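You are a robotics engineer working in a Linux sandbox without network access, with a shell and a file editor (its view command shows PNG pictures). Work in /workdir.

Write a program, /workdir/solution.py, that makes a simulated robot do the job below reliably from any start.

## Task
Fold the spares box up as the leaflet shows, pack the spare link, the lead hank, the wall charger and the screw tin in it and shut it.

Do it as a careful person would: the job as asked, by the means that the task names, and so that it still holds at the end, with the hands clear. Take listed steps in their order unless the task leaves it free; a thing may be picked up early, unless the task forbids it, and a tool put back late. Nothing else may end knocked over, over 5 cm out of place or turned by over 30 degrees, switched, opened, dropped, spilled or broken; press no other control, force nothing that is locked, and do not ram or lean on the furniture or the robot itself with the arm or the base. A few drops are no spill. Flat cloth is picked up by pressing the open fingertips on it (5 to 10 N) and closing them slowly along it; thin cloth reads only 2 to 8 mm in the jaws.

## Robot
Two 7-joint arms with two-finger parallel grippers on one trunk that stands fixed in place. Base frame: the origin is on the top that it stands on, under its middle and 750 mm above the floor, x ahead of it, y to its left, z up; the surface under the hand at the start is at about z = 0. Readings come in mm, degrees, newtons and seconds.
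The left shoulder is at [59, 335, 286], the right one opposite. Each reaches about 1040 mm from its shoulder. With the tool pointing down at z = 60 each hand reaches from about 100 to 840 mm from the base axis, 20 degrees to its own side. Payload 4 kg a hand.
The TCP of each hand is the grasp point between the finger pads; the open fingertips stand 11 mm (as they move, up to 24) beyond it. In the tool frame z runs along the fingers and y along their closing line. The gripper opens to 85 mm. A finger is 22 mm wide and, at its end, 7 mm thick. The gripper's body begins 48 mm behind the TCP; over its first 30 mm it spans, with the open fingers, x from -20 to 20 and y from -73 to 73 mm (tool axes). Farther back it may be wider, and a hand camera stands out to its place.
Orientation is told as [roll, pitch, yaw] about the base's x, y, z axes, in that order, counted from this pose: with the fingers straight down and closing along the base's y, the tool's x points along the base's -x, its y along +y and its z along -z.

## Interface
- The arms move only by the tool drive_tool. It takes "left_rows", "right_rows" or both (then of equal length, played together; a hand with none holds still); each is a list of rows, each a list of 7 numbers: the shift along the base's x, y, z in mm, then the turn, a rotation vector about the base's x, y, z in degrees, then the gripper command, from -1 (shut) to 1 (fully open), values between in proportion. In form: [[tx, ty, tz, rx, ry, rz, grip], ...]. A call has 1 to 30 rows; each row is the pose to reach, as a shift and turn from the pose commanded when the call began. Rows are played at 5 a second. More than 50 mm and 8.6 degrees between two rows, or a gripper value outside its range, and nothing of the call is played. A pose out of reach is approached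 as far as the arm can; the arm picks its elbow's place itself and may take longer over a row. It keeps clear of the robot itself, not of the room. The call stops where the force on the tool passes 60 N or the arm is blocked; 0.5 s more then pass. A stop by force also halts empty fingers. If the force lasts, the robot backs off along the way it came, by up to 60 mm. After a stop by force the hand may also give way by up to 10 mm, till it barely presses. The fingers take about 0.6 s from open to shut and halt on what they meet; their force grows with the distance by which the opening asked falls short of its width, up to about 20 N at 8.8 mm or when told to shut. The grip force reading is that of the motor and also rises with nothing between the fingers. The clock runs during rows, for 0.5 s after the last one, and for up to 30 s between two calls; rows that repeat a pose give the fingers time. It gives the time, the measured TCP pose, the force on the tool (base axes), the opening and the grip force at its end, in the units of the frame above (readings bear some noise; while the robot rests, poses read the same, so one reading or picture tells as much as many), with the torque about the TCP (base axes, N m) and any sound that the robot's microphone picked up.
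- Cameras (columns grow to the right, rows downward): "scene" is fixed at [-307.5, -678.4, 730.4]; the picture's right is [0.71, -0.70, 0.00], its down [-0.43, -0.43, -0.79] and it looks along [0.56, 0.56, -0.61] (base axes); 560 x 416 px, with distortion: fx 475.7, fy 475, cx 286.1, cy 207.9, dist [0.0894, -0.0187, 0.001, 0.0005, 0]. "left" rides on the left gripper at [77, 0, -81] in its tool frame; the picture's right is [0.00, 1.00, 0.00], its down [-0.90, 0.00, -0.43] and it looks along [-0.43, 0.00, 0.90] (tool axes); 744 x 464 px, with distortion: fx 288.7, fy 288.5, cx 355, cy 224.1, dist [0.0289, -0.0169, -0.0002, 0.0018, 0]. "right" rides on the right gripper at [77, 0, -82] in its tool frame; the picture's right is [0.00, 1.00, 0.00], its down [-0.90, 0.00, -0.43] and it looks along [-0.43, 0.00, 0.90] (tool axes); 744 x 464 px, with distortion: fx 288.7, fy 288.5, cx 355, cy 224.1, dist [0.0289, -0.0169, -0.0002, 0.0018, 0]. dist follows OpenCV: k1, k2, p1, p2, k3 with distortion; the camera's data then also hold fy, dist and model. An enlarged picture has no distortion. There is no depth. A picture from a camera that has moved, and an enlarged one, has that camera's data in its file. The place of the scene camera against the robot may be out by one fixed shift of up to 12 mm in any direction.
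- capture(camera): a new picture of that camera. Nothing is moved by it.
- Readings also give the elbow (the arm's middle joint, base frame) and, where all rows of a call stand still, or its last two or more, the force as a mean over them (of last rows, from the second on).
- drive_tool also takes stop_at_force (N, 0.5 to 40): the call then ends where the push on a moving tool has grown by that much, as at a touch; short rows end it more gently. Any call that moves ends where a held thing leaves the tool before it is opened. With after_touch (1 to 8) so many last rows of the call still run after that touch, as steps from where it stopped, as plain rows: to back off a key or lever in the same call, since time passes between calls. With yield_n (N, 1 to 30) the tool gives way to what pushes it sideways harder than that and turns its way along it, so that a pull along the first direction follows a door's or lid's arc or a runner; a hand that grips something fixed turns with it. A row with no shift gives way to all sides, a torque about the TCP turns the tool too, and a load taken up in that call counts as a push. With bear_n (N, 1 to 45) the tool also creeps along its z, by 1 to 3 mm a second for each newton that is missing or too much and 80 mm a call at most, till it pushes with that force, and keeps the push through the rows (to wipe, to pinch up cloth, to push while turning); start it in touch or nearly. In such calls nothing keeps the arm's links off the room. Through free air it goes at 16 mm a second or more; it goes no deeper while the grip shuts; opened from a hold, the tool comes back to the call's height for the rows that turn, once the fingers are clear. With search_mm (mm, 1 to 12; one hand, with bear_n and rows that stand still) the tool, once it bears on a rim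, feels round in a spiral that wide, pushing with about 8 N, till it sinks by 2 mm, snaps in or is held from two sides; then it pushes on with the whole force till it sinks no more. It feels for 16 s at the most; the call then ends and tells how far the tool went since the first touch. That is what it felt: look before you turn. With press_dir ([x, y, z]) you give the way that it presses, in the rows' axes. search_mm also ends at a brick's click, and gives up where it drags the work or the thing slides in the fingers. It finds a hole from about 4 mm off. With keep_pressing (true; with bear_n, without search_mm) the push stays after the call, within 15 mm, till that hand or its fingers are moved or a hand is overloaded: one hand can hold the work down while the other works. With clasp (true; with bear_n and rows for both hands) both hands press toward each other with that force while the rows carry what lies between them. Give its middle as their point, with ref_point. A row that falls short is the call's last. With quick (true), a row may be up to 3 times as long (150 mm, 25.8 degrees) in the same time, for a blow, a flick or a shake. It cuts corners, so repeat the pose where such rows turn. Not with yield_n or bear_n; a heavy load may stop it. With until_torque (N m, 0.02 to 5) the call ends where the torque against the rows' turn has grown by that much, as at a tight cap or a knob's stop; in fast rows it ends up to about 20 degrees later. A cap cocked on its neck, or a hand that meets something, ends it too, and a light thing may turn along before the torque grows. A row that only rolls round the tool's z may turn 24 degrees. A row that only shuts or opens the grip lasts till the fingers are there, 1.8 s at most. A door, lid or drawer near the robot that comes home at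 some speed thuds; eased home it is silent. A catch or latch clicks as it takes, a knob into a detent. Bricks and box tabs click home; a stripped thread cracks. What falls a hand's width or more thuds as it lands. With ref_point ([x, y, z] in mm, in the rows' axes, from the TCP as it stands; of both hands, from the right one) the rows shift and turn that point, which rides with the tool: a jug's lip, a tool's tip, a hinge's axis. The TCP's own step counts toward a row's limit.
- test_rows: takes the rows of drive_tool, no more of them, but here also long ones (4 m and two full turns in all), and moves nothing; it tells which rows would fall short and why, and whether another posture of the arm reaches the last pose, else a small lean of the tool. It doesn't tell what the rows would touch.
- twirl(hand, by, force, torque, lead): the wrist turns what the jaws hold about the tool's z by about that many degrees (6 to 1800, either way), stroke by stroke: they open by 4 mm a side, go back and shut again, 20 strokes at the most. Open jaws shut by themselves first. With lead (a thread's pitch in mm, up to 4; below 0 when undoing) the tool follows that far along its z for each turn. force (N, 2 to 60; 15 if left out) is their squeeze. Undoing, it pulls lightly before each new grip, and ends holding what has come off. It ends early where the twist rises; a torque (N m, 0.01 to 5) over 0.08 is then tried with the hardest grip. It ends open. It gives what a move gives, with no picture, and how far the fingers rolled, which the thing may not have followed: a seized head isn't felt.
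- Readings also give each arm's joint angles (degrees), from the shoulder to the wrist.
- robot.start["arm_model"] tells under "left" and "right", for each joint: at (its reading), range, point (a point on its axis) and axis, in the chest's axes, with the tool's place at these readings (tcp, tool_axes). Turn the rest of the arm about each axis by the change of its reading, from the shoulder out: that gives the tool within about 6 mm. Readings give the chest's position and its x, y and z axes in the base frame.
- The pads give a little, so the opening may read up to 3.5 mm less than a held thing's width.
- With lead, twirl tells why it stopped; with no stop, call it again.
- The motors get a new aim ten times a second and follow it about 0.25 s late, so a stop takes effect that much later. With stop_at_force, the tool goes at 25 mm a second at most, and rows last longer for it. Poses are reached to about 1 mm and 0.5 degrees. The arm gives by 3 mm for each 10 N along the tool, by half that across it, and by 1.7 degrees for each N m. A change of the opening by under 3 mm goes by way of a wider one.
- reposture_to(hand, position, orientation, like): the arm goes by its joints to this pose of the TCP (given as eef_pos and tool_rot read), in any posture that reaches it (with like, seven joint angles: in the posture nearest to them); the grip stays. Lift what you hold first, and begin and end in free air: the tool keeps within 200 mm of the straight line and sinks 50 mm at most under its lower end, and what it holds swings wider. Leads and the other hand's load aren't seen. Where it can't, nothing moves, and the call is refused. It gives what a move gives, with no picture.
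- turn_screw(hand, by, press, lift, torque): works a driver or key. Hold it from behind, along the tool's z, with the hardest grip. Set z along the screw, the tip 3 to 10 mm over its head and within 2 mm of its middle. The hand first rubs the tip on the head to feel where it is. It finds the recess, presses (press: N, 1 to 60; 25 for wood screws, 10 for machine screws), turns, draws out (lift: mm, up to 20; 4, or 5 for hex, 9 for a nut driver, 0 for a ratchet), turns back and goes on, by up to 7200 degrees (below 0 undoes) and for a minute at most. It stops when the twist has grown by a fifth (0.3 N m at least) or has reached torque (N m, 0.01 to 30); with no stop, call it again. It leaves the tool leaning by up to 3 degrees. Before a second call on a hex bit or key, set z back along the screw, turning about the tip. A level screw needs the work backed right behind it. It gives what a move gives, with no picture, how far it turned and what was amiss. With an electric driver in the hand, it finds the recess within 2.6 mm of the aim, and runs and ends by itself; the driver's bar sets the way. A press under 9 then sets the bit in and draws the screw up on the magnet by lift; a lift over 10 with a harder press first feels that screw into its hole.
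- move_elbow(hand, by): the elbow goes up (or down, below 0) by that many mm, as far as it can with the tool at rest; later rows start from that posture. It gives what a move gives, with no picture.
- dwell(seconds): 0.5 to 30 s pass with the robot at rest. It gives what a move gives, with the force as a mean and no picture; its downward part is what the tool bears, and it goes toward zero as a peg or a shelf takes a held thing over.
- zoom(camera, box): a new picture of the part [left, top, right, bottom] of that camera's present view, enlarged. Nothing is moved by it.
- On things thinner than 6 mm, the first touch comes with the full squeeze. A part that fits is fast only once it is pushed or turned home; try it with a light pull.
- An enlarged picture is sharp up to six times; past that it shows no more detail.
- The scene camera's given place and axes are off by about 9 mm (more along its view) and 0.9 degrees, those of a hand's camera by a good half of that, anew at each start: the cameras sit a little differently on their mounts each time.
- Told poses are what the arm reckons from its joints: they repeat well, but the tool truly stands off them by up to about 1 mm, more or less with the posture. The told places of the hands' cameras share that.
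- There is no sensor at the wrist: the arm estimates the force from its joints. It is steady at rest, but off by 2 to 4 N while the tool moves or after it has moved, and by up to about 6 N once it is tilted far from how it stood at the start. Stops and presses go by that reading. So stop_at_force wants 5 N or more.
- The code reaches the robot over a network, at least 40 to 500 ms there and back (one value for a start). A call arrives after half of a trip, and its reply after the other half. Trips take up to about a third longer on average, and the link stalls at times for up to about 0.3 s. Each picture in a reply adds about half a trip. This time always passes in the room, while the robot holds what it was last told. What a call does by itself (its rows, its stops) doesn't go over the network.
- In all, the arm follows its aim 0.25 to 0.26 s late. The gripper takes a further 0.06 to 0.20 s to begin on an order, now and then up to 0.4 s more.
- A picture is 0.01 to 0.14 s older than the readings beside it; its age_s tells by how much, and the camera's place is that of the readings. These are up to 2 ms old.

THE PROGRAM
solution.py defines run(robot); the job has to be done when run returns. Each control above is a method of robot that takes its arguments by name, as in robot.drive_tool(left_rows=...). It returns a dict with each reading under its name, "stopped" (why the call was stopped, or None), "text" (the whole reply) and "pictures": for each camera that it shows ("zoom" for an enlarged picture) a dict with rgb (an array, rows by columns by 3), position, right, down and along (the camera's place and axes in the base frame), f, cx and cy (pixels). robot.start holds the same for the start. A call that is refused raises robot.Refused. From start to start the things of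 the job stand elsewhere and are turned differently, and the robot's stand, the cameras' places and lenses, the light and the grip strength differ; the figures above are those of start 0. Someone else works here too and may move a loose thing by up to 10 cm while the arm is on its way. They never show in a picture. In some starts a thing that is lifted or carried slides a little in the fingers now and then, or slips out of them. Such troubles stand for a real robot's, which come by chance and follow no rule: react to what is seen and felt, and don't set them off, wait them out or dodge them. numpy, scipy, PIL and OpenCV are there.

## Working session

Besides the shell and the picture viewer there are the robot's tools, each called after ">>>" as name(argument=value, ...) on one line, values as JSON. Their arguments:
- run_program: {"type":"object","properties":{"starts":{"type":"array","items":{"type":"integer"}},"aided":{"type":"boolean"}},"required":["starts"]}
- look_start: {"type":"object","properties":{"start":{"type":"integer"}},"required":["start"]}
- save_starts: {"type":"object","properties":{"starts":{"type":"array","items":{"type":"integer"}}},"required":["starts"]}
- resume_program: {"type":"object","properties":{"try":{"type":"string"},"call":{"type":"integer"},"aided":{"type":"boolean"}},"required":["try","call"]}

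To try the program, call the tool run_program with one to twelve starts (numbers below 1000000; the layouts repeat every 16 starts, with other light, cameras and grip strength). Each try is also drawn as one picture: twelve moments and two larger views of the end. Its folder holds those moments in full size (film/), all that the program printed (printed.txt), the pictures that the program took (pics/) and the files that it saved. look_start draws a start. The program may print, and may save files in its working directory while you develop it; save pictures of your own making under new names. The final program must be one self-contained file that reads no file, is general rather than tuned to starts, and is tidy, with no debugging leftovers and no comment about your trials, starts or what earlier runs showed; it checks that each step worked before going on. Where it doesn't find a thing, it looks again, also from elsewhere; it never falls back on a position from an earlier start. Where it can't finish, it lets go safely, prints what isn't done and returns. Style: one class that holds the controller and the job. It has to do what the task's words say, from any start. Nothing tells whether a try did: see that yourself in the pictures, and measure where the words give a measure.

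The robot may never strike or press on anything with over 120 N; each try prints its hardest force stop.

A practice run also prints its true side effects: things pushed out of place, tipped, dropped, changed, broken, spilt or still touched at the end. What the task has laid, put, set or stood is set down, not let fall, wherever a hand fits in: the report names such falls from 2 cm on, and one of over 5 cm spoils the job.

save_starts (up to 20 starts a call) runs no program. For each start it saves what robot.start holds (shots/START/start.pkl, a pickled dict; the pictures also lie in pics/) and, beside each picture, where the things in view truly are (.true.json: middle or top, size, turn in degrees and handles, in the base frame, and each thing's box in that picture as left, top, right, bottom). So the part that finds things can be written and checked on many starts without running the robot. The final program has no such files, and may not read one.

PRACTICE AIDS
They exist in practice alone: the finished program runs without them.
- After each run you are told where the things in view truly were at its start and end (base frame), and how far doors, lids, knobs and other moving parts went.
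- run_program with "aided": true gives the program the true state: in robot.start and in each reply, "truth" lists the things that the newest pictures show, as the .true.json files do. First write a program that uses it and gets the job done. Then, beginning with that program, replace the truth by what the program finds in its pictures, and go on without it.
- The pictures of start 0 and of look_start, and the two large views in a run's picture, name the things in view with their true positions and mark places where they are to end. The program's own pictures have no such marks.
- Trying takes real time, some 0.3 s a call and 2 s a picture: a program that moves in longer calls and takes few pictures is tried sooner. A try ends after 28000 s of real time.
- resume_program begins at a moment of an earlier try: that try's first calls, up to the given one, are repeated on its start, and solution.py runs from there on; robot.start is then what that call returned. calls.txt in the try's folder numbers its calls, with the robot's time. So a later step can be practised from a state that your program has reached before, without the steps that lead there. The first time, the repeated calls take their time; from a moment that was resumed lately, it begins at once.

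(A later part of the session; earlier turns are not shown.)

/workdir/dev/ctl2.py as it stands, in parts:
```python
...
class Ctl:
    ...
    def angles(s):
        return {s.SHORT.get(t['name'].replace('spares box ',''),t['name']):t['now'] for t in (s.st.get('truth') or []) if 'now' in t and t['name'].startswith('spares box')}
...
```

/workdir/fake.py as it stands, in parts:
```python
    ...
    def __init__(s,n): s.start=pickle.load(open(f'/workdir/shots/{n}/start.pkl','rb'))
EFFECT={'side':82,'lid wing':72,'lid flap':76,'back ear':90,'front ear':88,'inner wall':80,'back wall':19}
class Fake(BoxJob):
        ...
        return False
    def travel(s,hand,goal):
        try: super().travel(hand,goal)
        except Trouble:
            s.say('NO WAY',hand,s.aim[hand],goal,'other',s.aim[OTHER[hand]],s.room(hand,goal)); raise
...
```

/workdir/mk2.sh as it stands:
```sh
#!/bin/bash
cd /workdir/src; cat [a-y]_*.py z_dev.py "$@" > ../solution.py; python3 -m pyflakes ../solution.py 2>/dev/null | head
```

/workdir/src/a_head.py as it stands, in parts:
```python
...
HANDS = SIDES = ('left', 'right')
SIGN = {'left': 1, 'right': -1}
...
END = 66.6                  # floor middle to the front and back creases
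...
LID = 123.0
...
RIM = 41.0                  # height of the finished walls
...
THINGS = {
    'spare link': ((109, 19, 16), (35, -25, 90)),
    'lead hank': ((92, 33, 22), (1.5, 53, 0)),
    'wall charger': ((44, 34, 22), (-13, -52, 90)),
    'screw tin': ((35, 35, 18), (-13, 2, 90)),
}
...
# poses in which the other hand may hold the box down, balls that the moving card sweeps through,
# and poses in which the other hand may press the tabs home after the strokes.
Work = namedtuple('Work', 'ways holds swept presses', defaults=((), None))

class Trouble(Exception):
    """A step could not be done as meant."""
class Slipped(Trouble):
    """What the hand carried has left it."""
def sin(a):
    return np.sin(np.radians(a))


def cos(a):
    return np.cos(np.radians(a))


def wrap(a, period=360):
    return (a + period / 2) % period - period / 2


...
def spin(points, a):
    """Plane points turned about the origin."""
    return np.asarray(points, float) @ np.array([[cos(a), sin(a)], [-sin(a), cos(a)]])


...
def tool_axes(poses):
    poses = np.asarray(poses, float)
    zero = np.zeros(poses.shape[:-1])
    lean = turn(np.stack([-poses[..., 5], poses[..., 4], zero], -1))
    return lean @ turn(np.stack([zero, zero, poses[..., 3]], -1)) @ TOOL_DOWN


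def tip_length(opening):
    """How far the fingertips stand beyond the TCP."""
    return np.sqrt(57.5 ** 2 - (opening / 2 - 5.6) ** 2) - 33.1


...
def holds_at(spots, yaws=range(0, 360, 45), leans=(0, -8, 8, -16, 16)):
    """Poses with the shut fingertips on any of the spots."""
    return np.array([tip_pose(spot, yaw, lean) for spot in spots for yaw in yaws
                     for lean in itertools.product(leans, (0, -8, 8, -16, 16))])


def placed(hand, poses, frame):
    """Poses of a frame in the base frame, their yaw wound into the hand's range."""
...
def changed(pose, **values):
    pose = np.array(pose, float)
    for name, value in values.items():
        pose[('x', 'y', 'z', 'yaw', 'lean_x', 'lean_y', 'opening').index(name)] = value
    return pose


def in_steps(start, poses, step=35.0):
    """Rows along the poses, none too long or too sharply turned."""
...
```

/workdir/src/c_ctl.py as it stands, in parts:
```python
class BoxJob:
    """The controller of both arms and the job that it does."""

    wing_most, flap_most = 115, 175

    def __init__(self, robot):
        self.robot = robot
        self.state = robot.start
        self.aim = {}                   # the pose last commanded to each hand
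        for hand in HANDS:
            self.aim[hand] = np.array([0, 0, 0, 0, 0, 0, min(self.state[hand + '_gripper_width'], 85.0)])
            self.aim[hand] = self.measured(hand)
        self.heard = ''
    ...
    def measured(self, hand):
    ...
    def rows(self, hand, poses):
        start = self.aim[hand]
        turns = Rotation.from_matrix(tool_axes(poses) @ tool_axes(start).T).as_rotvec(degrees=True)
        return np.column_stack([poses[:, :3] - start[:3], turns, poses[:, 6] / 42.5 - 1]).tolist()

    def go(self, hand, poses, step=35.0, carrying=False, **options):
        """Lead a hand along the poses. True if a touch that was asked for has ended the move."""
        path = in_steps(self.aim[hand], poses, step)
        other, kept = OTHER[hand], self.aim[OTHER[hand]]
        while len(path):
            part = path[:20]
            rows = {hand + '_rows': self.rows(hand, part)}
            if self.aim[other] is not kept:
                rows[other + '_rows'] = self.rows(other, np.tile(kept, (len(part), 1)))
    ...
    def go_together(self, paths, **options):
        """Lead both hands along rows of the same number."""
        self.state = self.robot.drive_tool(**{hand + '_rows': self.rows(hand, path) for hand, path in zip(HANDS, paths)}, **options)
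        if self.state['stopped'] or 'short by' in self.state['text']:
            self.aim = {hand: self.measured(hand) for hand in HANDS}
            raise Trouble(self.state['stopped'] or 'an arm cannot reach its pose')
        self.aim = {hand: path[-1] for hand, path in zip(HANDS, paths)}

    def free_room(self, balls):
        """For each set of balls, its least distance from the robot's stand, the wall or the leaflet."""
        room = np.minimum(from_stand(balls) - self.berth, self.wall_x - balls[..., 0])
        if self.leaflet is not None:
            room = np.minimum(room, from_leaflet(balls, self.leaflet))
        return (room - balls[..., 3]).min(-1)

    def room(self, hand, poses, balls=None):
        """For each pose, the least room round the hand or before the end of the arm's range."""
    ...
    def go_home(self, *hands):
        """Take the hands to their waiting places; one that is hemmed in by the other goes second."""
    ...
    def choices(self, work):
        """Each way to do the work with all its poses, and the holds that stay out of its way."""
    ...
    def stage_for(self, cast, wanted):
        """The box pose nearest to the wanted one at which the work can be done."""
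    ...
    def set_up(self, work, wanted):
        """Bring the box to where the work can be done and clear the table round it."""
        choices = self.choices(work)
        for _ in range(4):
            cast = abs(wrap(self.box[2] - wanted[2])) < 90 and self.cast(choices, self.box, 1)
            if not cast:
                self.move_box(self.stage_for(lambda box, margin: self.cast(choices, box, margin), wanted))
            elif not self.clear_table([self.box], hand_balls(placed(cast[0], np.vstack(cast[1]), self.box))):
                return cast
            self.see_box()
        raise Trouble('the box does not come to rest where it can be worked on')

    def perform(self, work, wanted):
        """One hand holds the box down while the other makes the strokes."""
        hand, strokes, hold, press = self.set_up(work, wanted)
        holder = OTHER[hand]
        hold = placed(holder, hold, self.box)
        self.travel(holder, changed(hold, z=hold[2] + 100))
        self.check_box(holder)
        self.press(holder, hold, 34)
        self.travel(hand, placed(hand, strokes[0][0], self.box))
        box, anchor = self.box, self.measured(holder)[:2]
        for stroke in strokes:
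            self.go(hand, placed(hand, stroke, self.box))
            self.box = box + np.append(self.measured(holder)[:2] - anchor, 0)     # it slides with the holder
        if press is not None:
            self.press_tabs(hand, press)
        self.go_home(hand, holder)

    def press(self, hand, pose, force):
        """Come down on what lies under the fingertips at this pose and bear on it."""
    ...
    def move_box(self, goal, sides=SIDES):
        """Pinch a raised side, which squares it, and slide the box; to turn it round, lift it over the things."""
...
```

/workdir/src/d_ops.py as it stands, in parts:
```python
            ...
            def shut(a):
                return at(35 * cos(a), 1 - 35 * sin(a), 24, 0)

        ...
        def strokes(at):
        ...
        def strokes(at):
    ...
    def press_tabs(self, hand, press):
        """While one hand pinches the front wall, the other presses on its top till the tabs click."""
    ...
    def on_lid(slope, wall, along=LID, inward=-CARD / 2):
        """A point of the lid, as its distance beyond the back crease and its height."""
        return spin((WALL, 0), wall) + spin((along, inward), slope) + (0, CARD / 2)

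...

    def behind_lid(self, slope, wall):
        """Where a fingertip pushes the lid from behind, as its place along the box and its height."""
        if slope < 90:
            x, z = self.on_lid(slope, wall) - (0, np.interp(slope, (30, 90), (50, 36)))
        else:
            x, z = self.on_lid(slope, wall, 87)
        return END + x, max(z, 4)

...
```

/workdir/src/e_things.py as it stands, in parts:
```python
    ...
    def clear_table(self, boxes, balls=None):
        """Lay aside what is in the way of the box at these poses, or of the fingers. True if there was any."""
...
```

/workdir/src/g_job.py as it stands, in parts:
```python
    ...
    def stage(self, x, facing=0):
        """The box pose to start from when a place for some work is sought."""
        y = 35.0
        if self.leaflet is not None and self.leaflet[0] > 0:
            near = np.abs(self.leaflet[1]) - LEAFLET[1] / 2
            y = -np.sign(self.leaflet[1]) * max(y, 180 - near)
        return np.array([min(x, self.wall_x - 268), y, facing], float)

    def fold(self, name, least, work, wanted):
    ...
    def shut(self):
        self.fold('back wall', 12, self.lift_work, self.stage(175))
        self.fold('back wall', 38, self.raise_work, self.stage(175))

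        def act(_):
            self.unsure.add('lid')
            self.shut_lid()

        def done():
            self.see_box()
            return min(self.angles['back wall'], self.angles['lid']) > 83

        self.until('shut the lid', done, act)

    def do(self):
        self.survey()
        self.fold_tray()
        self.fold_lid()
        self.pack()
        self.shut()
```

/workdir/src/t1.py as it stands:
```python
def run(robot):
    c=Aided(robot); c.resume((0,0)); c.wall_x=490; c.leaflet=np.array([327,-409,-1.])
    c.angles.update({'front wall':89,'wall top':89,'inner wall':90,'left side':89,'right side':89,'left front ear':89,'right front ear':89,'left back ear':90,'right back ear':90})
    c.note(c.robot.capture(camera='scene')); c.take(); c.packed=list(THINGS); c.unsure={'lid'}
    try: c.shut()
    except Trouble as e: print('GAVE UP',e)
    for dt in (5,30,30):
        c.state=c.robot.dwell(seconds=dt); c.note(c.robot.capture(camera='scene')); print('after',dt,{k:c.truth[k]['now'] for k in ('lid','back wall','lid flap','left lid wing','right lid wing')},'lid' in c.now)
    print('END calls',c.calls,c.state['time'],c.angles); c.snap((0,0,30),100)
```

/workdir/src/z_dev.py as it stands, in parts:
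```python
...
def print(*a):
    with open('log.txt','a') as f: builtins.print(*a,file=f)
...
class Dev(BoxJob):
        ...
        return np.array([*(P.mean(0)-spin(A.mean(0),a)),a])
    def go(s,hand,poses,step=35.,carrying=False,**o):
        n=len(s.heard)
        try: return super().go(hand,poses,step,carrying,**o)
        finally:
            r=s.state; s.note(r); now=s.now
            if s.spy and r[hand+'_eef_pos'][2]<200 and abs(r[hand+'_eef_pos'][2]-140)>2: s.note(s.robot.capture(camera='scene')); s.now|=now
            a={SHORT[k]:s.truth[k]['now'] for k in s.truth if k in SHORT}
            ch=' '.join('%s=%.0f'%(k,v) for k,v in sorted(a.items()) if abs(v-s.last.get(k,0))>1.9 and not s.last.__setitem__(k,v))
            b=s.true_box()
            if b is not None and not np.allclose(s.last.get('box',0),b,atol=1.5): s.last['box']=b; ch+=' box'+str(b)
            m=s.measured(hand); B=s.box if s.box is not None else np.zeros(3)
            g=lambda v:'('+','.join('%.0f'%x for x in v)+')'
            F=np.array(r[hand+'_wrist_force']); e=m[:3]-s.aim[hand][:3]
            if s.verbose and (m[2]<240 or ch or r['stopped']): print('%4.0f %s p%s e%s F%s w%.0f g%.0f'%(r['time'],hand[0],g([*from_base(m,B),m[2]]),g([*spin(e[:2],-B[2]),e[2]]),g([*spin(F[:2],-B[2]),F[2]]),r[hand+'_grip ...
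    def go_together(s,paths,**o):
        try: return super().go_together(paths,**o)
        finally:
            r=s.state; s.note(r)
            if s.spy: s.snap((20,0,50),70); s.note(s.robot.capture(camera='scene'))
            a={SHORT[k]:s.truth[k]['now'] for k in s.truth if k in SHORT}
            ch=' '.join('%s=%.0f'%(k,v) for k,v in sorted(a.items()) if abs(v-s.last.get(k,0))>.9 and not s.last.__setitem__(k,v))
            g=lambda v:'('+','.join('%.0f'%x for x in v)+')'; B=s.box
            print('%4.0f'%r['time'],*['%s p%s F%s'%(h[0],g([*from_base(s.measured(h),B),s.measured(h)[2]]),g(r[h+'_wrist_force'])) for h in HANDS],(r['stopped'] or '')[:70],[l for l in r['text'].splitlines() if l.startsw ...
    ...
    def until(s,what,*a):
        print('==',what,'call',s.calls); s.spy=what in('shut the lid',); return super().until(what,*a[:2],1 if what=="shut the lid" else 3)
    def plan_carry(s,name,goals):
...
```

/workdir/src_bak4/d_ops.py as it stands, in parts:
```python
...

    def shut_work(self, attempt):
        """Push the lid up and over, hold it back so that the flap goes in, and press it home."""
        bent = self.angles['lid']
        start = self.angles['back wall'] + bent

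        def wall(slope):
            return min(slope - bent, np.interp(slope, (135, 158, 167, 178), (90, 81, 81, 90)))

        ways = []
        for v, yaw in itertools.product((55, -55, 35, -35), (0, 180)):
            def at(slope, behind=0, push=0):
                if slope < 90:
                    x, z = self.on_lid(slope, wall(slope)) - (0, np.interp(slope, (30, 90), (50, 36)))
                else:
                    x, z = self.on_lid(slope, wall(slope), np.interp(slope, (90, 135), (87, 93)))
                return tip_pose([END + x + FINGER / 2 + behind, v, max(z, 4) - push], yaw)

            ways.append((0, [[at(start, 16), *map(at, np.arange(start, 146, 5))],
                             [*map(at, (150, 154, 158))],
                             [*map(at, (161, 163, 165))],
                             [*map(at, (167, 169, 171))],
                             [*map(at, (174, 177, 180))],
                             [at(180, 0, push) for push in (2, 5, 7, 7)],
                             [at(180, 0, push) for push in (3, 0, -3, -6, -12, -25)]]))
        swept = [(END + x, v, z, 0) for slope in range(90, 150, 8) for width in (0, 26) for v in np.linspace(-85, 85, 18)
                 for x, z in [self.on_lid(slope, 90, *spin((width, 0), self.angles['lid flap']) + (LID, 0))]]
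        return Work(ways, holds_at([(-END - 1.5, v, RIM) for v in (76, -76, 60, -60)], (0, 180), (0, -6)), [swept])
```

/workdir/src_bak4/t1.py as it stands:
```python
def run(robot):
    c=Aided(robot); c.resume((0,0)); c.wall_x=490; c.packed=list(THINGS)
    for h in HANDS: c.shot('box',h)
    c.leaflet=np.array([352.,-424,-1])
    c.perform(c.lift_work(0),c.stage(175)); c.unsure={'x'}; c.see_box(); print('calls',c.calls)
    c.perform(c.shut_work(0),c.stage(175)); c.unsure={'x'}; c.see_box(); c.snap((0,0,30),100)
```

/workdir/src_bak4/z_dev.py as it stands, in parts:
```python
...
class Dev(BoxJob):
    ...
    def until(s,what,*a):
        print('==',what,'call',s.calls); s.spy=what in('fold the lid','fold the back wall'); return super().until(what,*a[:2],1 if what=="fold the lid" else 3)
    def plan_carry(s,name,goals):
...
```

```bash
cd /workdir; python3 - <<'E'
p='src/d_ops.py'; s=open(p).read()
i=s.index('    def behind_lid(self, slope, wall):')
s=s[:i]+'''    def shut_work(self, attempt):
        """Push the lid up and over, then bring it down with both hands, each with a finger outside a wing.

        The wings spring outward and so hold the lid shut. It is held back until the flap is in."""
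        bent = self.angles['lid']
        start = self.angles['back wall'] + bent

        def at(side, slope, twist=0, behind=0, push=0):
            wall = min(slope - bent, np.interp(slope, self.back_keys[0], self.back_keys[1]))
            x, z = self.on_lid(slope, wall, 87) if slope > 90 else self.on_lid(slope, wall) - (0, np.interp(slope, (30, 90), (50, 36)))
            pose = np.array([0, 0, 0, 35 * side * twist, np.interp(slope, (90, 125), (0, 17)), 12 * side * twist, 54])
            ahead, back = np.array([[edge, -side * 27, tip_length(54)] for edge in (11, -11)]) @ tool_axes(pose).T
            inward = np.array([-sin(slope), 0, cos(slope)])
            pose[:3] = [END + x + behind, side * 47, max(z, 4) - push] - ahead - inward * max((back - ahead) @ inward, 0)
            return pose

        ways = [(0, [[at(side, start, behind=16), *[at(side, slope) for slope in np.linspace(start, 129, 22)]]]) for side in (1, -1)]
        together = {hand: [[at(side, 129, behind=6, push=-6), at(side, 129)],
                           [at(side, 129, twist) for twist in np.linspace(0.17, 1, 6)],
                           [at(side, slope, 1) for slope in range(132, 143, 3)],
                           [at(side, slope, 1) for slope in range(144, 151, 3)],
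                           [at(side, 150 + 9 * share, 1 - share) for share in np.linspace(0.17, 1, 6)],
                           [at(side, slope) for slope in (161, 163, 165)],
                           [at(side, slope) for slope in (167, 169, 171)],
                           [at(side, slope) for slope in (174, 177, 180, 180)],
                           [at(side, 180, push=push) for push in (1.5, 3, 3, 3)],
                           [at(side, 180, push=push) for push in (0, -3, -10, -25)]] for hand, side in SIGN.items()}
        swept = [(END + x, v, z, 0) for slope in range(90, 135, 7) for width in (0, 26) for v in np.linspace(-85, 85, 18)
                 for x, z in [self.on_lid(slope, 90, *spin((width, 0), self.angles['lid flap']) + (LID, 0))]]
        return Work(ways, holds_at([(-END - 1.5, v, RIM) for v in (76, -76, 60, -60)], (0, 180), (0, -6)), [swept], together=together)

    def join_in(self, holder, strokes):
        """The hand that held the box down goes to the lid, and both make their strokes together."""
        self.angles['back wall'], self.angles['lid'] = 90, 40
        self.travel(holder, changed(placed(holder, strokes[holder][0][0], self.box), z=185))
        self.go(holder, placed(holder, strokes[holder][0], self.box))
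        for k in range(1, len(strokes[holder])):
            self.drive({hand: placed(hand, strokes[hand][k], self.box) for hand in HANDS}, stop_at_force=25)
            if self.state['stopped']:
                raise Trouble('the lid has met the walls')
'''
open(p,'w').write(s)
p='src/a_head.py'; s=open(p).read()
s=s.replace('''# and poses in which the other hand may press the tabs home after the strokes.
Work = namedtuple('Work', 'ways holds swept presses', defaults=((), None))''','''# and what follows the strokes: poses in which the other hand may press the tabs home, or more
# strokes for each hand that both make together.
Work = namedtuple('Work', 'ways holds swept presses together', defaults=((), None, {}))''')
open(p,'w').write(s)
p='src/c_ctl.py'; s=open(p).read()
i=s.index('    def go(self, hand, poses'); j=s.index('    def free_room(self, balls):')
s=s[:i]+'''    def go(self, hand, poses, step=35.0, **options):
        """Lead a hand along the poses. True if a touch that was asked for has ended the move."""
        return self.drive({hand: in_steps(self.aim[hand], poses, step)}, **options)

    def drive(self, paths, carrying=False, **options):
        """Lead one hand along its rows, or both along equally many."""
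        moving, count = list(paths), max(map(len, paths.values()))
        paths = {hand: paths.get(hand, np.tile(self.aim[hand], (count, 1))) for hand in HANDS}
        while len(paths['left']):
            self.state = self.robot.drive_tool(**{hand + '_rows': self.rows(hand, paths[hand][:20]) for hand in moving}, **options)
            text, stopped = self.state['text'], self.state['stopped']
            self.heard += ' '.join(line for line in text.splitlines() if line.startswith('heard'))
            if not stopped and 'short by' not in text:
                self.aim = {hand: path[:20][-1] for hand, path in paths.items()}
                paths = {hand: path[20:] for hand, path in paths.items()}
                continue
            moving = HANDS if stopped else moving
            self.aim.update({hand: self.measured(hand) for hand in moving})
            if not stopped:
                self.berth += 3 * ("robot's body" in text)
                raise Trouble('an arm cannot reach its pose')
            if 'held thing left' not in stopped:
                if 'stop_at_force' in options:
                    return True
                raise Trouble(stopped)
            if carrying:
                raise Slipped('the hand has lost what it held')
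            row = int(stopped.split('row ')[1].split()[0]) - 1      # only the card has slid off a pad: go on
            for hand, path in paths.items():
                self.aim[hand][6] = path[row, 6]
                paths[hand] = np.vstack([np.linspace(self.aim[hand], path[row], 4)[1:-1], path[row:]])
        return False

'''+s[j:]
i=s.index('        choices = self.choices(work)\n        for _ in range(4):'); j=s.index("            elif not self.clear_table([self.box], hand_balls")
s=s[:i]+'''        choices = self.choices(work)

        def cast_at(box, margin):
            rooms = [self.room(hand, placed(hand, np.vstack(strokes), box)).min() for hand, strokes in work.together.items()]
            return min(rooms, default=margin) >= margin and self.cast(choices, box, margin)

        for _ in range(4):
            cast = abs(wrap(self.box[2] - wanted[2])) < 90 and cast_at(self.box, 1)
            if not cast:
                self.move_box(self.stage_for(cast_at, wanted))
'''+s[j:]
s=s.replace('''            self.press_tabs(hand, press)
''','''            self.press_tabs(hand, press)
        if work.together:
            self.join_in(holder, work.together)
''')
s=s.replace("wing_most, flap_most = 115, 175","wing_most, flap_most = 115, 175\n    back_keys = (135, 156, 167, 178), (90, 80, 80, 90)")
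open(p,'w').write(s)
p='src/d_ops.py'; s=open(p).read()
s=s.replace('''            self.drive({hand: placed(hand, strokes[hand][k], self.box) for hand in HANDS}, stop_at_force=25)
            if self.state['stopped']:
''','''            if self.drive({hand: placed(hand, strokes[hand][k], self.box) for hand in HANDS}, stop_at_force=25):
''')
open(p,'w').write(s)
p='src/g_job.py'; s=open(p).read()
i=s.index("        self.fold('back wall', 38"); j=s.index('    def do(self):')
s=s[:i]+"        self.fold('lid', 83, self.shut_work, self.stage(175))\n\n"+s[j:]
open(p,'w').write(s)
p='src/z_dev.py'; s=open(p).read()
s=s.replace('''    def go_together(s,paths,**o):
        try: return super().go_together(paths,**o)''','''    def drive(s,paths,**o):
        if len(paths)==1: return super().drive(paths,**o)
        try: return super().drive(paths,**o)''')
s=s.replace("def go(s,hand,poses,step=35.,carrying=False,**o):","def go(s,hand,poses,step=35.,**o):").replace("super().go(hand,poses,step,carrying,**o)","super().go(hand,poses,step,**o)")
s=s.replace("'shut the lid'","'fold the lid'").replace('"shut the lid"','"fold the lid"')
open(p,'w').write(s)
p='fake.py'; s=open(p).read()
s=s.replace('''    def travel(s,hand,goal):''','''    def drive(s,paths,**o):
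        for h,p in paths.items(): s.go(h,p)
        return False
    def travel(s,hand,goal):''').replace("'lid wing':72,'lid flap':76","'lid wing':58,'lid flap':89")
open(p,'w').write(s)
E
./mk2.sh t1.py
cat > /tmp/chk.py <<'E'
import sys; sys.path.insert(0,'/workdir')
from fake import *
np.set_printoptions(suppress=True,precision=1,linewidth=200)
for n in (6,1,3):
    c=Fake(n); c.angles.update({'front wall':89,'wall top':89,'inner wall':90,'left side':89,'right side':89,'left front ear':89,'right front ear':89,'left back ear':90,'right back ear':90,'back wall':22,'lid':0,'lid flap':90,'left lid wing':55,'right lid wing':55})
    c.box=np.array([152,27,3.9]); c.things={}; c.packed=list(THINGS)
    w=c.shut_work(0)
    if n==6:
        P=np.vstack([*w.ways[0][1],*w.together['left']])
        for p in P[::3]:
            ax=tool_axes(p); tips=[p[:3]+ax@[e,s*p[6]/2,tip_length(p[6])] for s in(-1,1) for e in (11,-11)]
            print(p,'|',*np.array(sorted(tips,key=lambda t:t[1])))
        print('max step',np.abs(np.diff(P,axis=0)).max(0))
    c.go_home(); c.perform(w,c.stage(175)); print(c.box,c.worst.get('arms'))
E
python3 /tmp/chk.py
```

```text
[243.4  74.   30.7   0.    0.    0.   54. ] | [232.4  47.   10.4] [254.4  47.   10.4] [232.4 101.   10.4] [254.4 101.   10.4]
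[214.7  74.   56.8   0.    0.    0.   54. ] | [203.7  47.   36.5] [225.7  47.   36.5] [203.7 101.   36.5] [225.7 101.   36.5]
[187.5  74.   93.5   0.    0.    0.   54. ] | [176.5  47.   73.2] [198.5  47.   73.2] [176.5 101.   73.2] [198.5 101.   73.2]
[152.6  74.  121.9   0.    0.    0.   54. ] | [141.6  47.  101.6] [163.6  47.  101.6] [141.6 101.  101.6] [163.6 101.  101.6]
[112.4  74.  140.2   0.    0.    0.   54. ] | [101.4  47.  119.9] [123.4  47.  119.9] [101.4 101.  119.9] [123.4 101.  119.9]
[ 74.6  74.  146.4   0.    1.6   0.   54. ] | [ 63.   47.  126.4] [ 85.   47.  125.8] [ 63.  101.  126.4] [ 85.  101.  125.8]
[ 54.3  74.  140.7   0.    9.    0.   54. ] | [ 40.2  47.  122.4] [ 62.  47. 119.] [ 40.2 101.  122.4] [ 62. 101. 119.]
[ 35.6  74.  128.9   0.   16.5   0.   54. ] | [ 19.3  47.  112.5] [ 40.4  47.  106.3] [ 19.3 101.  112.5] [ 40.4 101.  106.3]
[ 29.5  74.  124.2   0.   17.    0.   54. ] | [ 13.   47.  108.1] [ 34.1  47.  101.6] [ 13.  101.  108.1] [ 34.1 101.  101.6]
[ 20.7  78.  123.6  17.6  17.    6.   54. ] | [ 13.   47.  108.1] [ 33.   53.3 101.2] [ -3.4  98.5 107.5] [ 16.6 104.7 100.7]
[ 11.8  79.2 123.1  35.   17.   12.   54. ] | [ 13.   47.  108.1] [ 29.9  58.8 100.2] [-18.   91.2 108. ] [ -1.1 103.  100.2]
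[  2.7  79.2 113.8  35.   17.   12.   54. ] | [ 3.9 47.  98.8] [20.7 58.8 91. ] [-27.1  91.2  98.7] [-10.2 103.   90.9]
[ -2.9  79.2 103.   35.   17.   12.   54. ] | [-1.8 47.  88. ] [15.1 58.8 80.1] [-32.7  91.2  87.9] [-15.9 103.   80.1]
[ 0.2 78.7 95.2 23.2 17.   8.  54. ] | [-4.6 47.  79.9] [14.6 55.2 72.8] [-26.   96.6  79.3] [ -6.8 104.8  72.2]
[ 7.  75.6 89.6  5.8 17.   2.  54. ] | [-6.6 47.  73.6] [14.3 49.1 67.1] [-12.1 100.7  73.4] [  8.8 102.8  66.9]
[ 6.9 74.  82.   0.  17.   0.  54. ] | [-9.6 47.  65.8] [11.5 47.  59.4] [ -9.6 101.   65.8] [ 11.5 101.   59.4]
[ 3.8 74.  75.6  0.  17.   0.  54. ] | [-12.7  47.   59.4] [ 8.4 47.  53. ] [-12.7 101.   59.4] [  8.4 101.   53. ]
[-2.9 74.  67.   0.  17.   0.  54. ] | [-19.3  47.   50.9] [ 1.7 47.  44.4] [-19.3 101.   50.9] [  1.7 101.   44.4]
[-4.  74.  62.1  0.  17.   0.  54. ] | [-20.4  47.   45.9] [ 0.6 47.  39.5] [-20.4 101.   45.9] [  0.6 101.   39.5]
[-4.  74.  60.6  0.  17.   0.  54. ] | [-20.4  47.   44.4] [ 0.6 47.  38. ] [-20.4 101.   44.4] [  0.6 101.   38. ]
[-4.  74.  73.6  0.  17.   0.  54. ] | [-20.4  47.   57.4] [ 0.6 47.  51. ] [-20.4 101.   57.4] [  0.6 101.   51. ]
max step [16.   1.6 15.   6.   2.5  2.   0. ]
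    cast right [243.4 -74.   30.7   0.    0.    0.   54. ] [-70.6  60.   65.    0.   -6.    0.    0. ] None 0.0s
[152.   27.    3.9] (148, '', 'left', array([182., 103., 130.,   4.,  17.,   1.,  54.]), array([ 28.,  20., -23., 127.,  -9.,  45., 133.]))
    move [152.   27.    3.9] -> [175.  65.   0.]
    cast left [243.4  74.   30.7   0.    0.    0.   54. ] [-70.6  56.6  64.8   0.   -6.   -8.    0. ] None 0.2s
[175.  65.   0.] (148, '', 'right', array([210.,  -9., 130.,   0.,  17.,   0.,  54.]), array([ 28.,  32., -35., 110.,   4.,  51., 117.]))
    cast right [243.4 -74.   30.7   0.    0.    0.   54. ] [-70.6  60.   65.    0.   -6.    0.    0. ] None 0.0s
[152.   27.    3.9] (148, '', 'left', array([182., 103., 130.,   4.,  17.,   1.,  54.]), array([ 28.,  20., -23., 127.,  -9.,  45., 133.]))
```

>>> resume_program(try="runs/067_start6", call=433, aided=true)

```text
start 6: the program ran to its end; ended at 1132 s after 71 calls; force stops 0; side effects: none; picture: runs/069_start6/film.png
truly, at the start (base frame, mm): spares box middle [188.0, -25.0, 2.0], turned -79.0 degrees; spare link middle [23.0, 146.0, 8.0], turned 6.0 degrees; spares box inside top [189.0, -24.0, 3.0], turned -79.0 degrees; lead hank middle [211.0, 175.0, 11.0], turned 20.0 degrees; wall charger middle [30.0, -238.0, 11.0], turned -109.0 degrees; screw tin middle [181.0, -270.0, 9.0], turned -112.0 degrees; box leaflet middle [327.0, -409.0, 133.0], turned -91.0 degrees; spares box lid middle [351.0, 6.0, 2.0], turned to -0.0 degrees (shut 90.0, open 0.0); spares box left lid wing middle [334.0, 111.0, 2.0], turned to 0.0 degrees (shut 90.0, open 0.0); spares box lid flap middle [426.0, 20.0, 2.0], turned to 0.0 degrees (shut 90.0, open 0.0); spares box back wall middle [272.0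, -9.0, 2.0], turned to -0.0 degrees (shut 90.0, open 0.0); spares box left back ear middle [250.0, 104.0, 2.0], turned to 0.0 degrees (shut 90.0, open 0.0); spares box right back ear middle [293.0, -122.0, 2.0], turned to 0.0 degrees (shut 90.0, open 0.0); spares box right lid wing middle [373.0, -98.0, 2.0], turned to 0.0 degrees (shut 90.0, open 0.0); spares box right side middle [209.0, -138.0, 2.0], turned to 0.0 degrees (shut 90.0, open 0.0); spares box left side middle [166.0, 89.0, 2.0], turned to 0.0 degrees (shut 90.0, open 0.0)
truly, at the end (base frame, mm): spares box middle [116.0, 31.0, 2.0], turned -82.0 degrees; spare link middle [154.0, 12.0, 11.0], turned -82.0 degrees; spares box inside top [117.0, 31.0, 3.0], turned -82.0 degrees; lead hank middle [109.0, 85.0, 14.0], turned 7.0 degrees; wall charger middle [110.0, -20.0, 14.0], turned 97.0 degrees; screw tin middle [101.0, 33.0, 12.0], turned -114.0 degrees; spares box lid flap middle [227.0, 46.0, 153.0], turned to 89.4 degrees (shut 90.0, open 0.0); spares box left lid wing middle [200.0, 142.0, 95.0], turned to 58.8 degrees (shut 90.0, open 0.0); spares box right lid wing middle [226.0, -55.0, 95.0], turned to 57.7 degrees (shut 90.0, open 0.0); spares box lid middle [223.0, 45.0, 90.0], turned to 24.1 degrees (shut 90.0, open 0.0); spares box left back ear middle [168.0, 114.0, 21.0], turned to 90.0 degrees (shut 90.0, open 0.0); spares box left side middle [103.0, 127.0, 21.0], turned to 88.5 degrees (shut 90.0, open 0.0); spares box right side middle [128.0, -65.0, 21.0], turned to 88.5 degrees (shut 90.0, open 0.0); spares box right back ear middle [188.0, -35.0, 21.0], turned to 90.1 degrees (shut 90.0, open 0.0); spares box back wall middle [194.0, 41.0, 16.0], turned to 49.4 degrees (shut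 90.0, open 0.0); box leaflet middle [327.0, -409.0, 133.0], turned -91.0 degrees
truly, parts that move: spares box lid turns from 90 (shut) to 0 (open) degrees: -0 at the start, -0 to 47 on the way, 24.1 at the end; spares box left lid wing turns from 90 (shut) to 0 (open) degrees: 0 at the start, 0 to 94.5 on the way, 58.8 at the end; spares box lid flap turns from 90 (shut) to 0 (open) degrees: 0 at the start, 0 to 89.4 on the way, 89.4 at the end; spares box back wall turns from 90 (shut) to 0 (open) degrees: -0 at the start, -0 to 91.8 on the way, 49.4 at the end; spares box left back ear turns from 90 (shut) to 0 (open) degrees: 0 at the start, 0 to 111.3 on the way, 90 at the end; spares box right back ear turns from 90 (shut) to 0 (open) degrees: 0 at the start, 0 to 111.6 on the way, 90.1 at the end; spares box right lid wing turns from 90 (shut) to 0 (open) degrees: 0 at the start, 0 to 83.4 on the way, 57.7 at the end; spares box right side turns from 90 (shut) to 0 (open) degrees: 0 at the start, 0 to 89.3 on the way, 88.5 at the end
```

```bash
cd /workdir; cut -c1-220 runs/069_start6/log.txt | grep -v "^left_\|^right_\|^chest\|swing"
```

```text
== fold the back wall call 1
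  seen {'h1': 89, 'h2': 86.9, 'h3': 90, 'BW': np.float64(22.3), 'flap': 89.4, 'SL': 88.8, 'eLF': 89.4, 'eLB': 89.6, 'WL': 58.6, 'SR': 89.3, 'eRF': 89, 'eRB': 89.8, 'WR': 57.5}
== fold the lid call 3
  cast right start [241.6 -74.   35.    0.    0.    0.   54. ] hold [-70.6  60.   65.    0.   -6.    0.    0. ] press None box [152.3  27.3   3.9] cpu 0.0
1008 l p(-71,60,64) e(-0,0,6) F(-0,4,19) w0 g16   >> BW=22 SL=89 SR=89 WL=59 WR=58 eLB=90 eLF=89 eRB=90 flap=89 h1=89 h2=87 h3=92 box[152.4  27.4   3.9]
1009 l p(-71,60,64) e(-0,0,11) F(1,6,35) w0 g16   >> 
1014 r p(242,-73,35) e(0,1,-0) F(-0,-1,2) w54 g0   >> 
1020 r p(31,-73,125) e(1,1,0) F(1,-1,2) w54 g0   >> BW=93 lid=37
1022 l p(-71,61,140) e(-0,0,0) F(-1,1,-1) w55 g0   >> BW=91 box[149.   25.8   2.5]
1029 l p(30,74,124) e(1,-0,0) F(1,2,1) w55 g0   >> 
1032 l p(12,81,123) F(-0,5,0) r p(12,-80,123) F(1,-6,2)  [] >> WL=90 WR=83 eRF=90 lid=32 [126.9  26.4   3. ]
1034 l p(-0,81,110) F(-0,5,2) r p(1,-80,111) F(0,-6,3)  [] >> WL=91 lid=43 [126.6  26.    3.3]
1036 l p(-4,81,100) F(1,4,3) r p(-4,-80,101) F(2,-6,5)  [] >> WL=94 WR=82 lid=47 [126.1  26.6   2.9]
1039 l p(13,69,92) F(4,-1,11) r p(13,-68,93) F(3,2,11)  [] >> SR=88 WL=82 WR=76 eLB=99 eRB=99 [126.6  26.5   2.7]
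1041 l p(9,71,83) F(2,-3,7) r p(9,-71,83) F(2,3,7)  [] >> eLB=102 eRB=103 [117.1  27.2   1.7]
1043 l p(7,71,77) F(6,-0,6) r p(7,-69,77) F(5,4,8)  [] >> BW=92 WL=83 WR=75 eLB=110 eRB=110 eRF=91 [116.1  27.2   1.7]
1045 l p(-1,72,65) F(3,1,2) r p(0,-72,66) F(6,-2,4)  [] >> WL=87 eLB=111 eRB=112 h2=85 lid=45 [115.1  27.8   2.4]
1048 l p(-2,74,63) F(4,3,4) r p(-1,-73,62) F(4,-2,5)  [] >>  [115.4  28.    2.7]
1052 l p(-3,75,88) F(-0,3,0) r p(-2,-75,88) F(2,-2,1)  [] >> WL=82 WR=73 eLB=110 eRB=110 [115.6  28.6   3.2]
1056 r p(-4,-75,138) e(-0,-1,-2) F(-2,-1,0) w0 g21   >> WR=58 box[115.9  28.7   3.6]
1061 l p(-5,75,140) e(-1,1,-0) F(-1,1,-3) w0 g21   >> BW=87 WL=59 eLB=90 h3=94 lid=36 box[115.9  30.6   7.5]
  seen {'h1': 89.2, 'h2': 84.7, 'h3': 94.2, 'BW': 49.4, 'lid': 24.1, 'flap': 89.4, 'SL': 88.5, 'eLF': 89.4, 'eLB': 90.0, 'WL': 58.8, 'SR': 88.5, 'eRF': 91.1, 'eRB': 90.1, 'WR': 57.7}
GAVE UP could not fold the lid
after 5 {'lid': 24.1, 'back wall': 49.4, 'lid flap': 89.4, 'left lid wing': 58.8, 'right lid wing': 57.7} True
after 30 {'lid': 24.1, 'back wall': 49.4, 'lid flap': 89.4, 'left lid wing': 58.8, 'right lid wing': 57.7} True
after 30 {'lid': 24.1, 'back wall': 49.4, 'lid flap': 89.4, 'left lid wing': 58.8, 'right lid wing': 57.7} True
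END calls 69 1131.6 {'front wall': 89.2, 'wall top': 84.7, 'inner wall': 94.2, 'back wall': 49.4, 'lid': 24.1, 'lid flap': 89.4, 'left side': 88.5, 'left front ear': 89.4, 'left back ear': 90.0, 'left lid wing': 58.8, 'r
```

```bash
cd /workdir; for s in 0 3; do grep -v swing runs/066_start$s/log.txt | awk '/== fold the lid call/{p=1} p' | cut -c1-170 | head -16; done; ls runs/069_start6/pics | head -80 | tr '\n' ' '
```

```text
== fold the lid call 391
  cast right start [240.2 -55.   42.2   0.    0.    0.    0. ] hold [-68.1  60.   65.1   0.    0.    0.    0. ] press None box [153.9  27.7   3.6] cpu 0.1
1065 l p(-68,60,65) e(0,0,7) F(0,2,23) w0 g10   >> 
1067 l p(-67,60,65) e(1,0,10) F(1,4,32) w0 g10   >> 
1072 r p(240,-55,42) e(-0,-0,-0) F(1,-2,-0) w0 g15   >> 
1080 r p(4,-55,118) e(-0,0,1) F(1,-2,2) w0 g10   >> BW=92 lid=53
1082 r p(-2,-55,100) e(0,0,0) F(0,-1,2) w0 g10   >> flap=97 lid=65
1085 r p(-6,-55,89) e(-0,0,0) F(1,-0,1) w0 g10   >> flap=101 lid=73
1087 r p(-10,-55,80) e(1,0,1) F(2,0,2) w0 g10   >> lid=79
1089 r p(-17,-55,66) e(-1,-0,0) F(-0,-0,-0) w0 g10   >> BW=89 flap=92 lid=90
1092 r p(-15,-54,61) e(0,1,3) F(-1,-2,6) w0 g10   >> lid=94
1095 r p(-16,-55,90) e(-0,-0,-0) F(0,1,-1) w0 g15   >> lid=91
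1097 r p(-15,-54,140) e(0,1,-0) F(-0,-1,-1) w0 g15   >> 
1103 l p(-67,61,140) e(-0,0,0) F(1,1,0) w0 g16   >> BW=51 eLB=89 lid=53
  seen {'h1': 89.2, 'h2': 86.9, 'h3': 92.0, 'BW': 50.7, 'lid': 52.6, 'flap': 92.2, 'SL': 89.5, 'eLF': 89.5, 'eLB': 88.8, 'WL': 92.1, 'SR': 89.4, 'eRF': 89.5, 'eRB': 88.8,
  cast right start [ 98.7 -55.  141.8   0.    0.    0.    0. ] hold [-68.1  60.   65.1   0.    0.    0.    0. ] press None box [153.6  26.3   3.2] cpu 0.1
486_zoom.json 486_zoom.png 487_scene.json 487_scene.png 488_zoom.json 488_zoom.png 489_zoom.json 489_zoom.png 491_left.json 491_left.png 493_scene.json 493_scene.png 495_scene.json 495_scene.png 498_scene.json 498_scene.png 501_scene.json 501_scene.png 506_scene.json 506_scene.png 508_scene.json 508_scene.png 509_zoom.json 509_zoom.png 510_scene.json 510_scene.png 512_scene.json 512_scene.png 513_zoom.json 513_zoom.png 514_scene.json 514_scene.png 516_scene.json 516_scene.png 517_zoom.json 517_zoom.png 518_scene.json 518_scene.png 520_scene.json 520_scene.png 521_zoom.json 521_zoom.png 522_scene.json 522_scene.png 524_scene.json 524_scene.png 525_zoom.json 525_zoom.png 526_scene.json 526_scene.png 528_scene.json 528_scene.png 529_zoom.json 529_zoom.png 530_scene.json 530_scene.png 532_scene.json 532_scene.png 533_zoom.json 533_zoom.png 534_scene.json 534_scene.png 536_scene.json 536_scene.png 537_zoom.json 537_zoom.png 538_scene.json 538_scene.png 541_scene.json 541_scene.png 542_zoom.json 542_zoom.png 543_scene.json 543_scene.png 548_zoom.json 548_zoom.png 549_zoom.json 549_zoom.png 551_scene.json 551_scene.png 
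```

```bash
cd /workdir; python3 - <<'E'
import cv2,numpy as np
ims=[cv2.imread(f'runs/069_start6/pics/{n}_zoom.png') for n in (509,513,517,521,525,529)]
ims=[cv2.resize(i,(520,390)) for i in ims]
cv2.imwrite('/tmp/a.png',np.vstack([np.hstack(ims[:3]),np.hstack(ims[3:])]))
E
```

```text
(no output)
```

View /tmp/a.png

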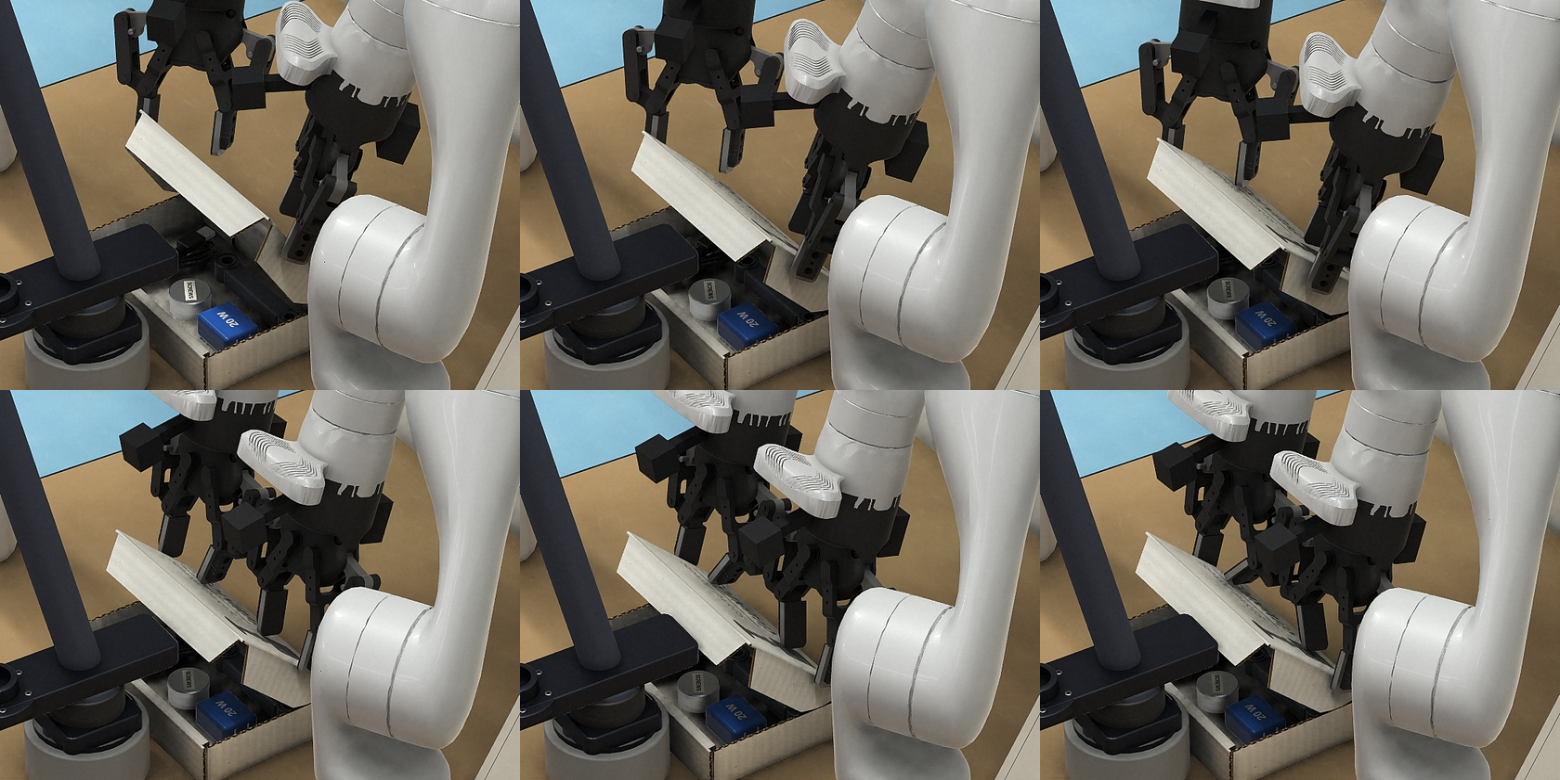

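```bash
cd /workdir; python3 - <<'E'
p='src/d_ops.py'; s=open(p).read()
i=s.index('        def at(side, slope, twist=0'); j=s.index("        swept = [(END + x, v, z, 0)")
s=s[:i]+'''        def at(side, slope, opening=78, behind=0, push=0):
            wall = min(slope - bent, np.interp(slope, self.back_keys[0], self.back_keys[1]))
            x, z = self.on_lid(slope, wall, 87) if slope > 90 else self.on_lid(slope, wall) - (0, np.interp(slope, (30, 90), (50, 36)))
            pose = np.array([0, 0, 0, 35 * side, np.interp(slope, (90, 125), (0, 16)), 12 * side, opening])
            ahead, back = np.array([[edge, -side * opening / 2, tip_length(opening)] for edge in (11, -11)]) @ tool_axes(pose).T
            inward = np.array([-sin(slope), 0, cos(slope)])
            pose[:3] = [END + x + behind, side * 47, max(z, 18) - push] - ahead - inward * max((back - ahead) @ inward, 0)
            return pose

        def pinch(side):
            return [at(side, 130, opening) for opening in (74, 70, 66, 62, 58, 54, 50, 50, 50)]

        ways = [(0, [[at(side, start, behind=16), *[at(side, slope) for slope in np.linspace(start, 130, 22)]], pinch(side)]) for side in (1, -1)]
        together = {hand: [[at(side, 130, behind=6, push=-6), at(side, 130), *pinch(side)],
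                           [at(side, slope, 50) for slope in range(132, 143, 3)],
                           [at(side, slope, 50) for slope in range(144, 154, 3)],
                           [at(side, 154, opening) for opening in (54, 58, 62, 66, 70, 70)],
                           [at(side, slope, 70) for slope in (157, 160, 163, 165)],
                           [at(side, slope, 70) for slope in (167, 169, 171)],
                           [at(side, slope, 70) for slope in (174, 177, 180, 180)],
                           [at(side, 180, 70, push=push) for push in (1.5, 3, 3, 3)],
                           [at(side, 180, 70, push=push) for push in (0, -3, -10, -25)]] for hand, side in SIGN.items()}
'''+s[j:]
s=s.replace('''    def join_in(self''','''    def join_in(self''')
open(p,'w').write(s)
E
./mk2.sh t1.py; python3 /tmp/chk.py
```

```text
[219.1  87.3  23.5  35.    0.   12.   78. ] | [232.4  47.   18. ] [250.5  59.3  15.4] [187.7 109.5   4.7] [205.7 121.8   2.1]
[190.2  87.3  42.2  35.    0.   12.   78. ] | [203.5  47.   36.8] [221.5  59.3  34.1] [158.8 109.5  23.5] [176.8 121.8  20.9]
[162.7  87.3  79.2  35.    0.   12.   78. ] | [176.   47.   73.7] [194.1  59.3  71.1] [131.3 109.5  60.4] [149.3 121.8  57.8]
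[127.3  87.3 107.6  35.    0.   12.   78. ] | [140.7  47.  102.2] [158.7  59.3  99.6] [ 95.9 109.5  88.9] [114.  121.8  86.3]
[ 86.6  87.3 125.8  35.    0.   12.   78. ] | [100.   47.  120.3] [118.   59.3 117.7] [ 55.2 109.5 107.1] [ 73.3 121.8 104.4]
[ 49.   87.3 132.3  35.    1.8  12.   78. ] | [ 62.   47.  126.4] [ 80.   59.3 123.2] [ 17.1 109.6 114.5] [ 35.1 121.9 111.3]
[ 27.4  87.5 129.4  35.    8.9  12.   78. ] | [ 39.1  47.  122. ] [ 56.7  59.1 116.7] [ -6.2 110.2 115.7] [ 11.4 122.3 110.3]
[  7.9  87.6 120.4  35.   15.9  12.   78. ] | [ 18.1  47.  111.7] [ 35.1  58.8 104.2] [-26.8 110.8 110.8] [ -9.8 122.6 103.3]
[  4.6  84.9 118.3  35.   16.   12.   70. ] | [ 11.8  47.  107.1] [28.8 58.8 99.6] [-28.4 104.3 106.3] [-11.5 116.1  98.8]
[  8.9  80.6 121.3  35.   16.   12.   58. ] | [ 11.8  47.  107.1] [28.8 58.8 99.6] [-21.5  94.4 106.5] [ -4.6 106.3  98.9]
[ 11.7  77.7 122.8  35.   16.   12.   50. ] | [ 11.8  47.  107.1] [28.8 58.8 99.6] [-16.9  87.9 106.6] [ 0.  99.7 99. ]
[  1.6  87.6 115.8  35.   16.   12.   78. ] | [ 11.8  47.  107.1] [28.8 58.8 99.6] [-33.  110.8 106.2] [-16.1 122.6  98.7]
[  6.1  83.5 119.4  35.   16.   12.   66. ] | [ 11.8  47.  107.1] [28.8 58.8 99.6] [-26.1 101.  106.4] [ -9.2 112.8  98.9]
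[ 10.3  79.2 122.1  35.   16.   12.   54. ] | [ 11.8  47.  107.1] [28.8 58.8 99.6] [-19.2  91.2 106.5] [ -2.3 103.   99. ]
[ 11.7  77.7 122.8  35.   16.   12.   50. ] | [ 11.8  47.  107.1] [28.8 58.8 99.6] [-16.9  87.9 106.6] [ 0.  99.7 99. ]
[  3.8  77.7 114.5  35.   16.   12.   50. ] | [ 3.9 47.  98.8] [20.9 58.8 91.3] [-24.9  87.9  98.3] [-7.9 99.7 90.7]
[ -1.9  77.7 103.7  35.   16.   12.   50. ] | [-1.8 47.  88. ] [15.2 58.8 80.4] [-30.5  87.9  87.4] [-13.6  99.7  79.9]
[-6.5 79.2 93.5 35.  16.  12.  54. ] | [-5.  47.  78.5] [12.  58.8 71. ] [-36.   91.2  77.9] [-19.1 103.   70.4]
[-10.7  83.5  90.8  35.   16.   12.   66. ] | [-5.  47.  78.5] [12.  58.8 71. ] [-42.9 101.   77.8] [-26.  112.8  70.3]
[-13.4  84.9  85.7  35.   16.   12.   70. ] | [-6.2 47.  74.6] [10.8 58.8 67. ] [-46.4 104.3  73.8] [-29.5 116.1  66.3]
[-16.9  84.9  76.8  35.   16.   12.   70. ] | [-9.7 47.  65.7] [ 7.3 58.8 58.1] [-50.  104.3  64.9] [-33.  116.1  57.4]
[-21.3  84.9  70.3  35.   16.   12.   70. ] | [-14.1  47.   59.1] [ 2.8 58.8 51.6] [-54.4 104.3  58.3] [-37.4 116.1  50.8]
[-27.6  84.9  59.7  35.   16.   12.   70. ] | [-20.4  47.   48.5] [-3.4 58.8 41. ] [-60.7 104.3  47.7] [-43.7 116.1  40.2]
[-27.6  84.9  56.7  35.   16.   12.   70. ] | [-20.4  47.   45.5] [-3.4 58.8 38. ] [-60.7 104.3  44.7] [-43.7 116.1  37.2]
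[-27.6  84.9  59.7  35.   16.   12.   70. ] | [-20.4  47.   48.5] [-3.4 58.8 41. ] [-60.7 104.3  47.7] [-43.7 116.1  40.2]
[-27.6  84.9  84.7  35.   16.   12.   70. ] | [-20.4  47.   73.5] [-3.4 58.8 66. ] [-60.7 104.3  72.7] [-43.7 116.1  65.2]
max step [16.   9.9 15.   0.   2.4  0.  28. ]
    move [152.   27.    3.9] -> [185.  15.   0.]
    cast left [219.1  87.3  23.5  35.    0.   12.   78. ] [-70.6  53.4  64.1   0.   -6.  -16.    0. ] None 0.2s
[185.  15.   0.] (255, '', 'right', array([114.,  68., 140.,   0.,  -6., -16.,  78.]), array([ 250., -110.,  140.,    0.,   -6.,  -16.,   78.]), array([ 57.,  22., -36., 125.,  44.,  27.,  53.]), array([ 40.,   6.,   0., 143., -27.,  18., 165.]))
    move [152.   27.    3.9] -> [205.  35.   0.]
    cast left [219.1  87.3  23.5  35.    0.   12.   78. ] [-70.6  53.4  64.1   0.   -6.  -16.    0. ] None 0.7s
[205.  35.   0.] (245, '', 'right', array([180., 129.,  51.,   4.,   0.,   0.,  36.]), array([ 61.,  43., -22.,  99.,  23.,  42.,  89.]))
    move [152.   27.    3.9] -> [185.  15.   0.]
    cast left [219.1  87.3  23.5  35.    0.   12.   78. ] [-70.6  53.4  64.1   0.   -6.  -16.    0. ] None 0.2s
[185.  15.   0.] (255, '', 'right', array([114.,  68., 140.,   0.,  -6., -16.,  78.]), array([ 250., -110.,  140.,    0.,   -6.,  -16.,   78.]), array([ 57.,  22., -36., 125.,  44.,  27.,  53.]), array([ 40.,   6.,   0., 143., -27.,  18., 165.]))
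```

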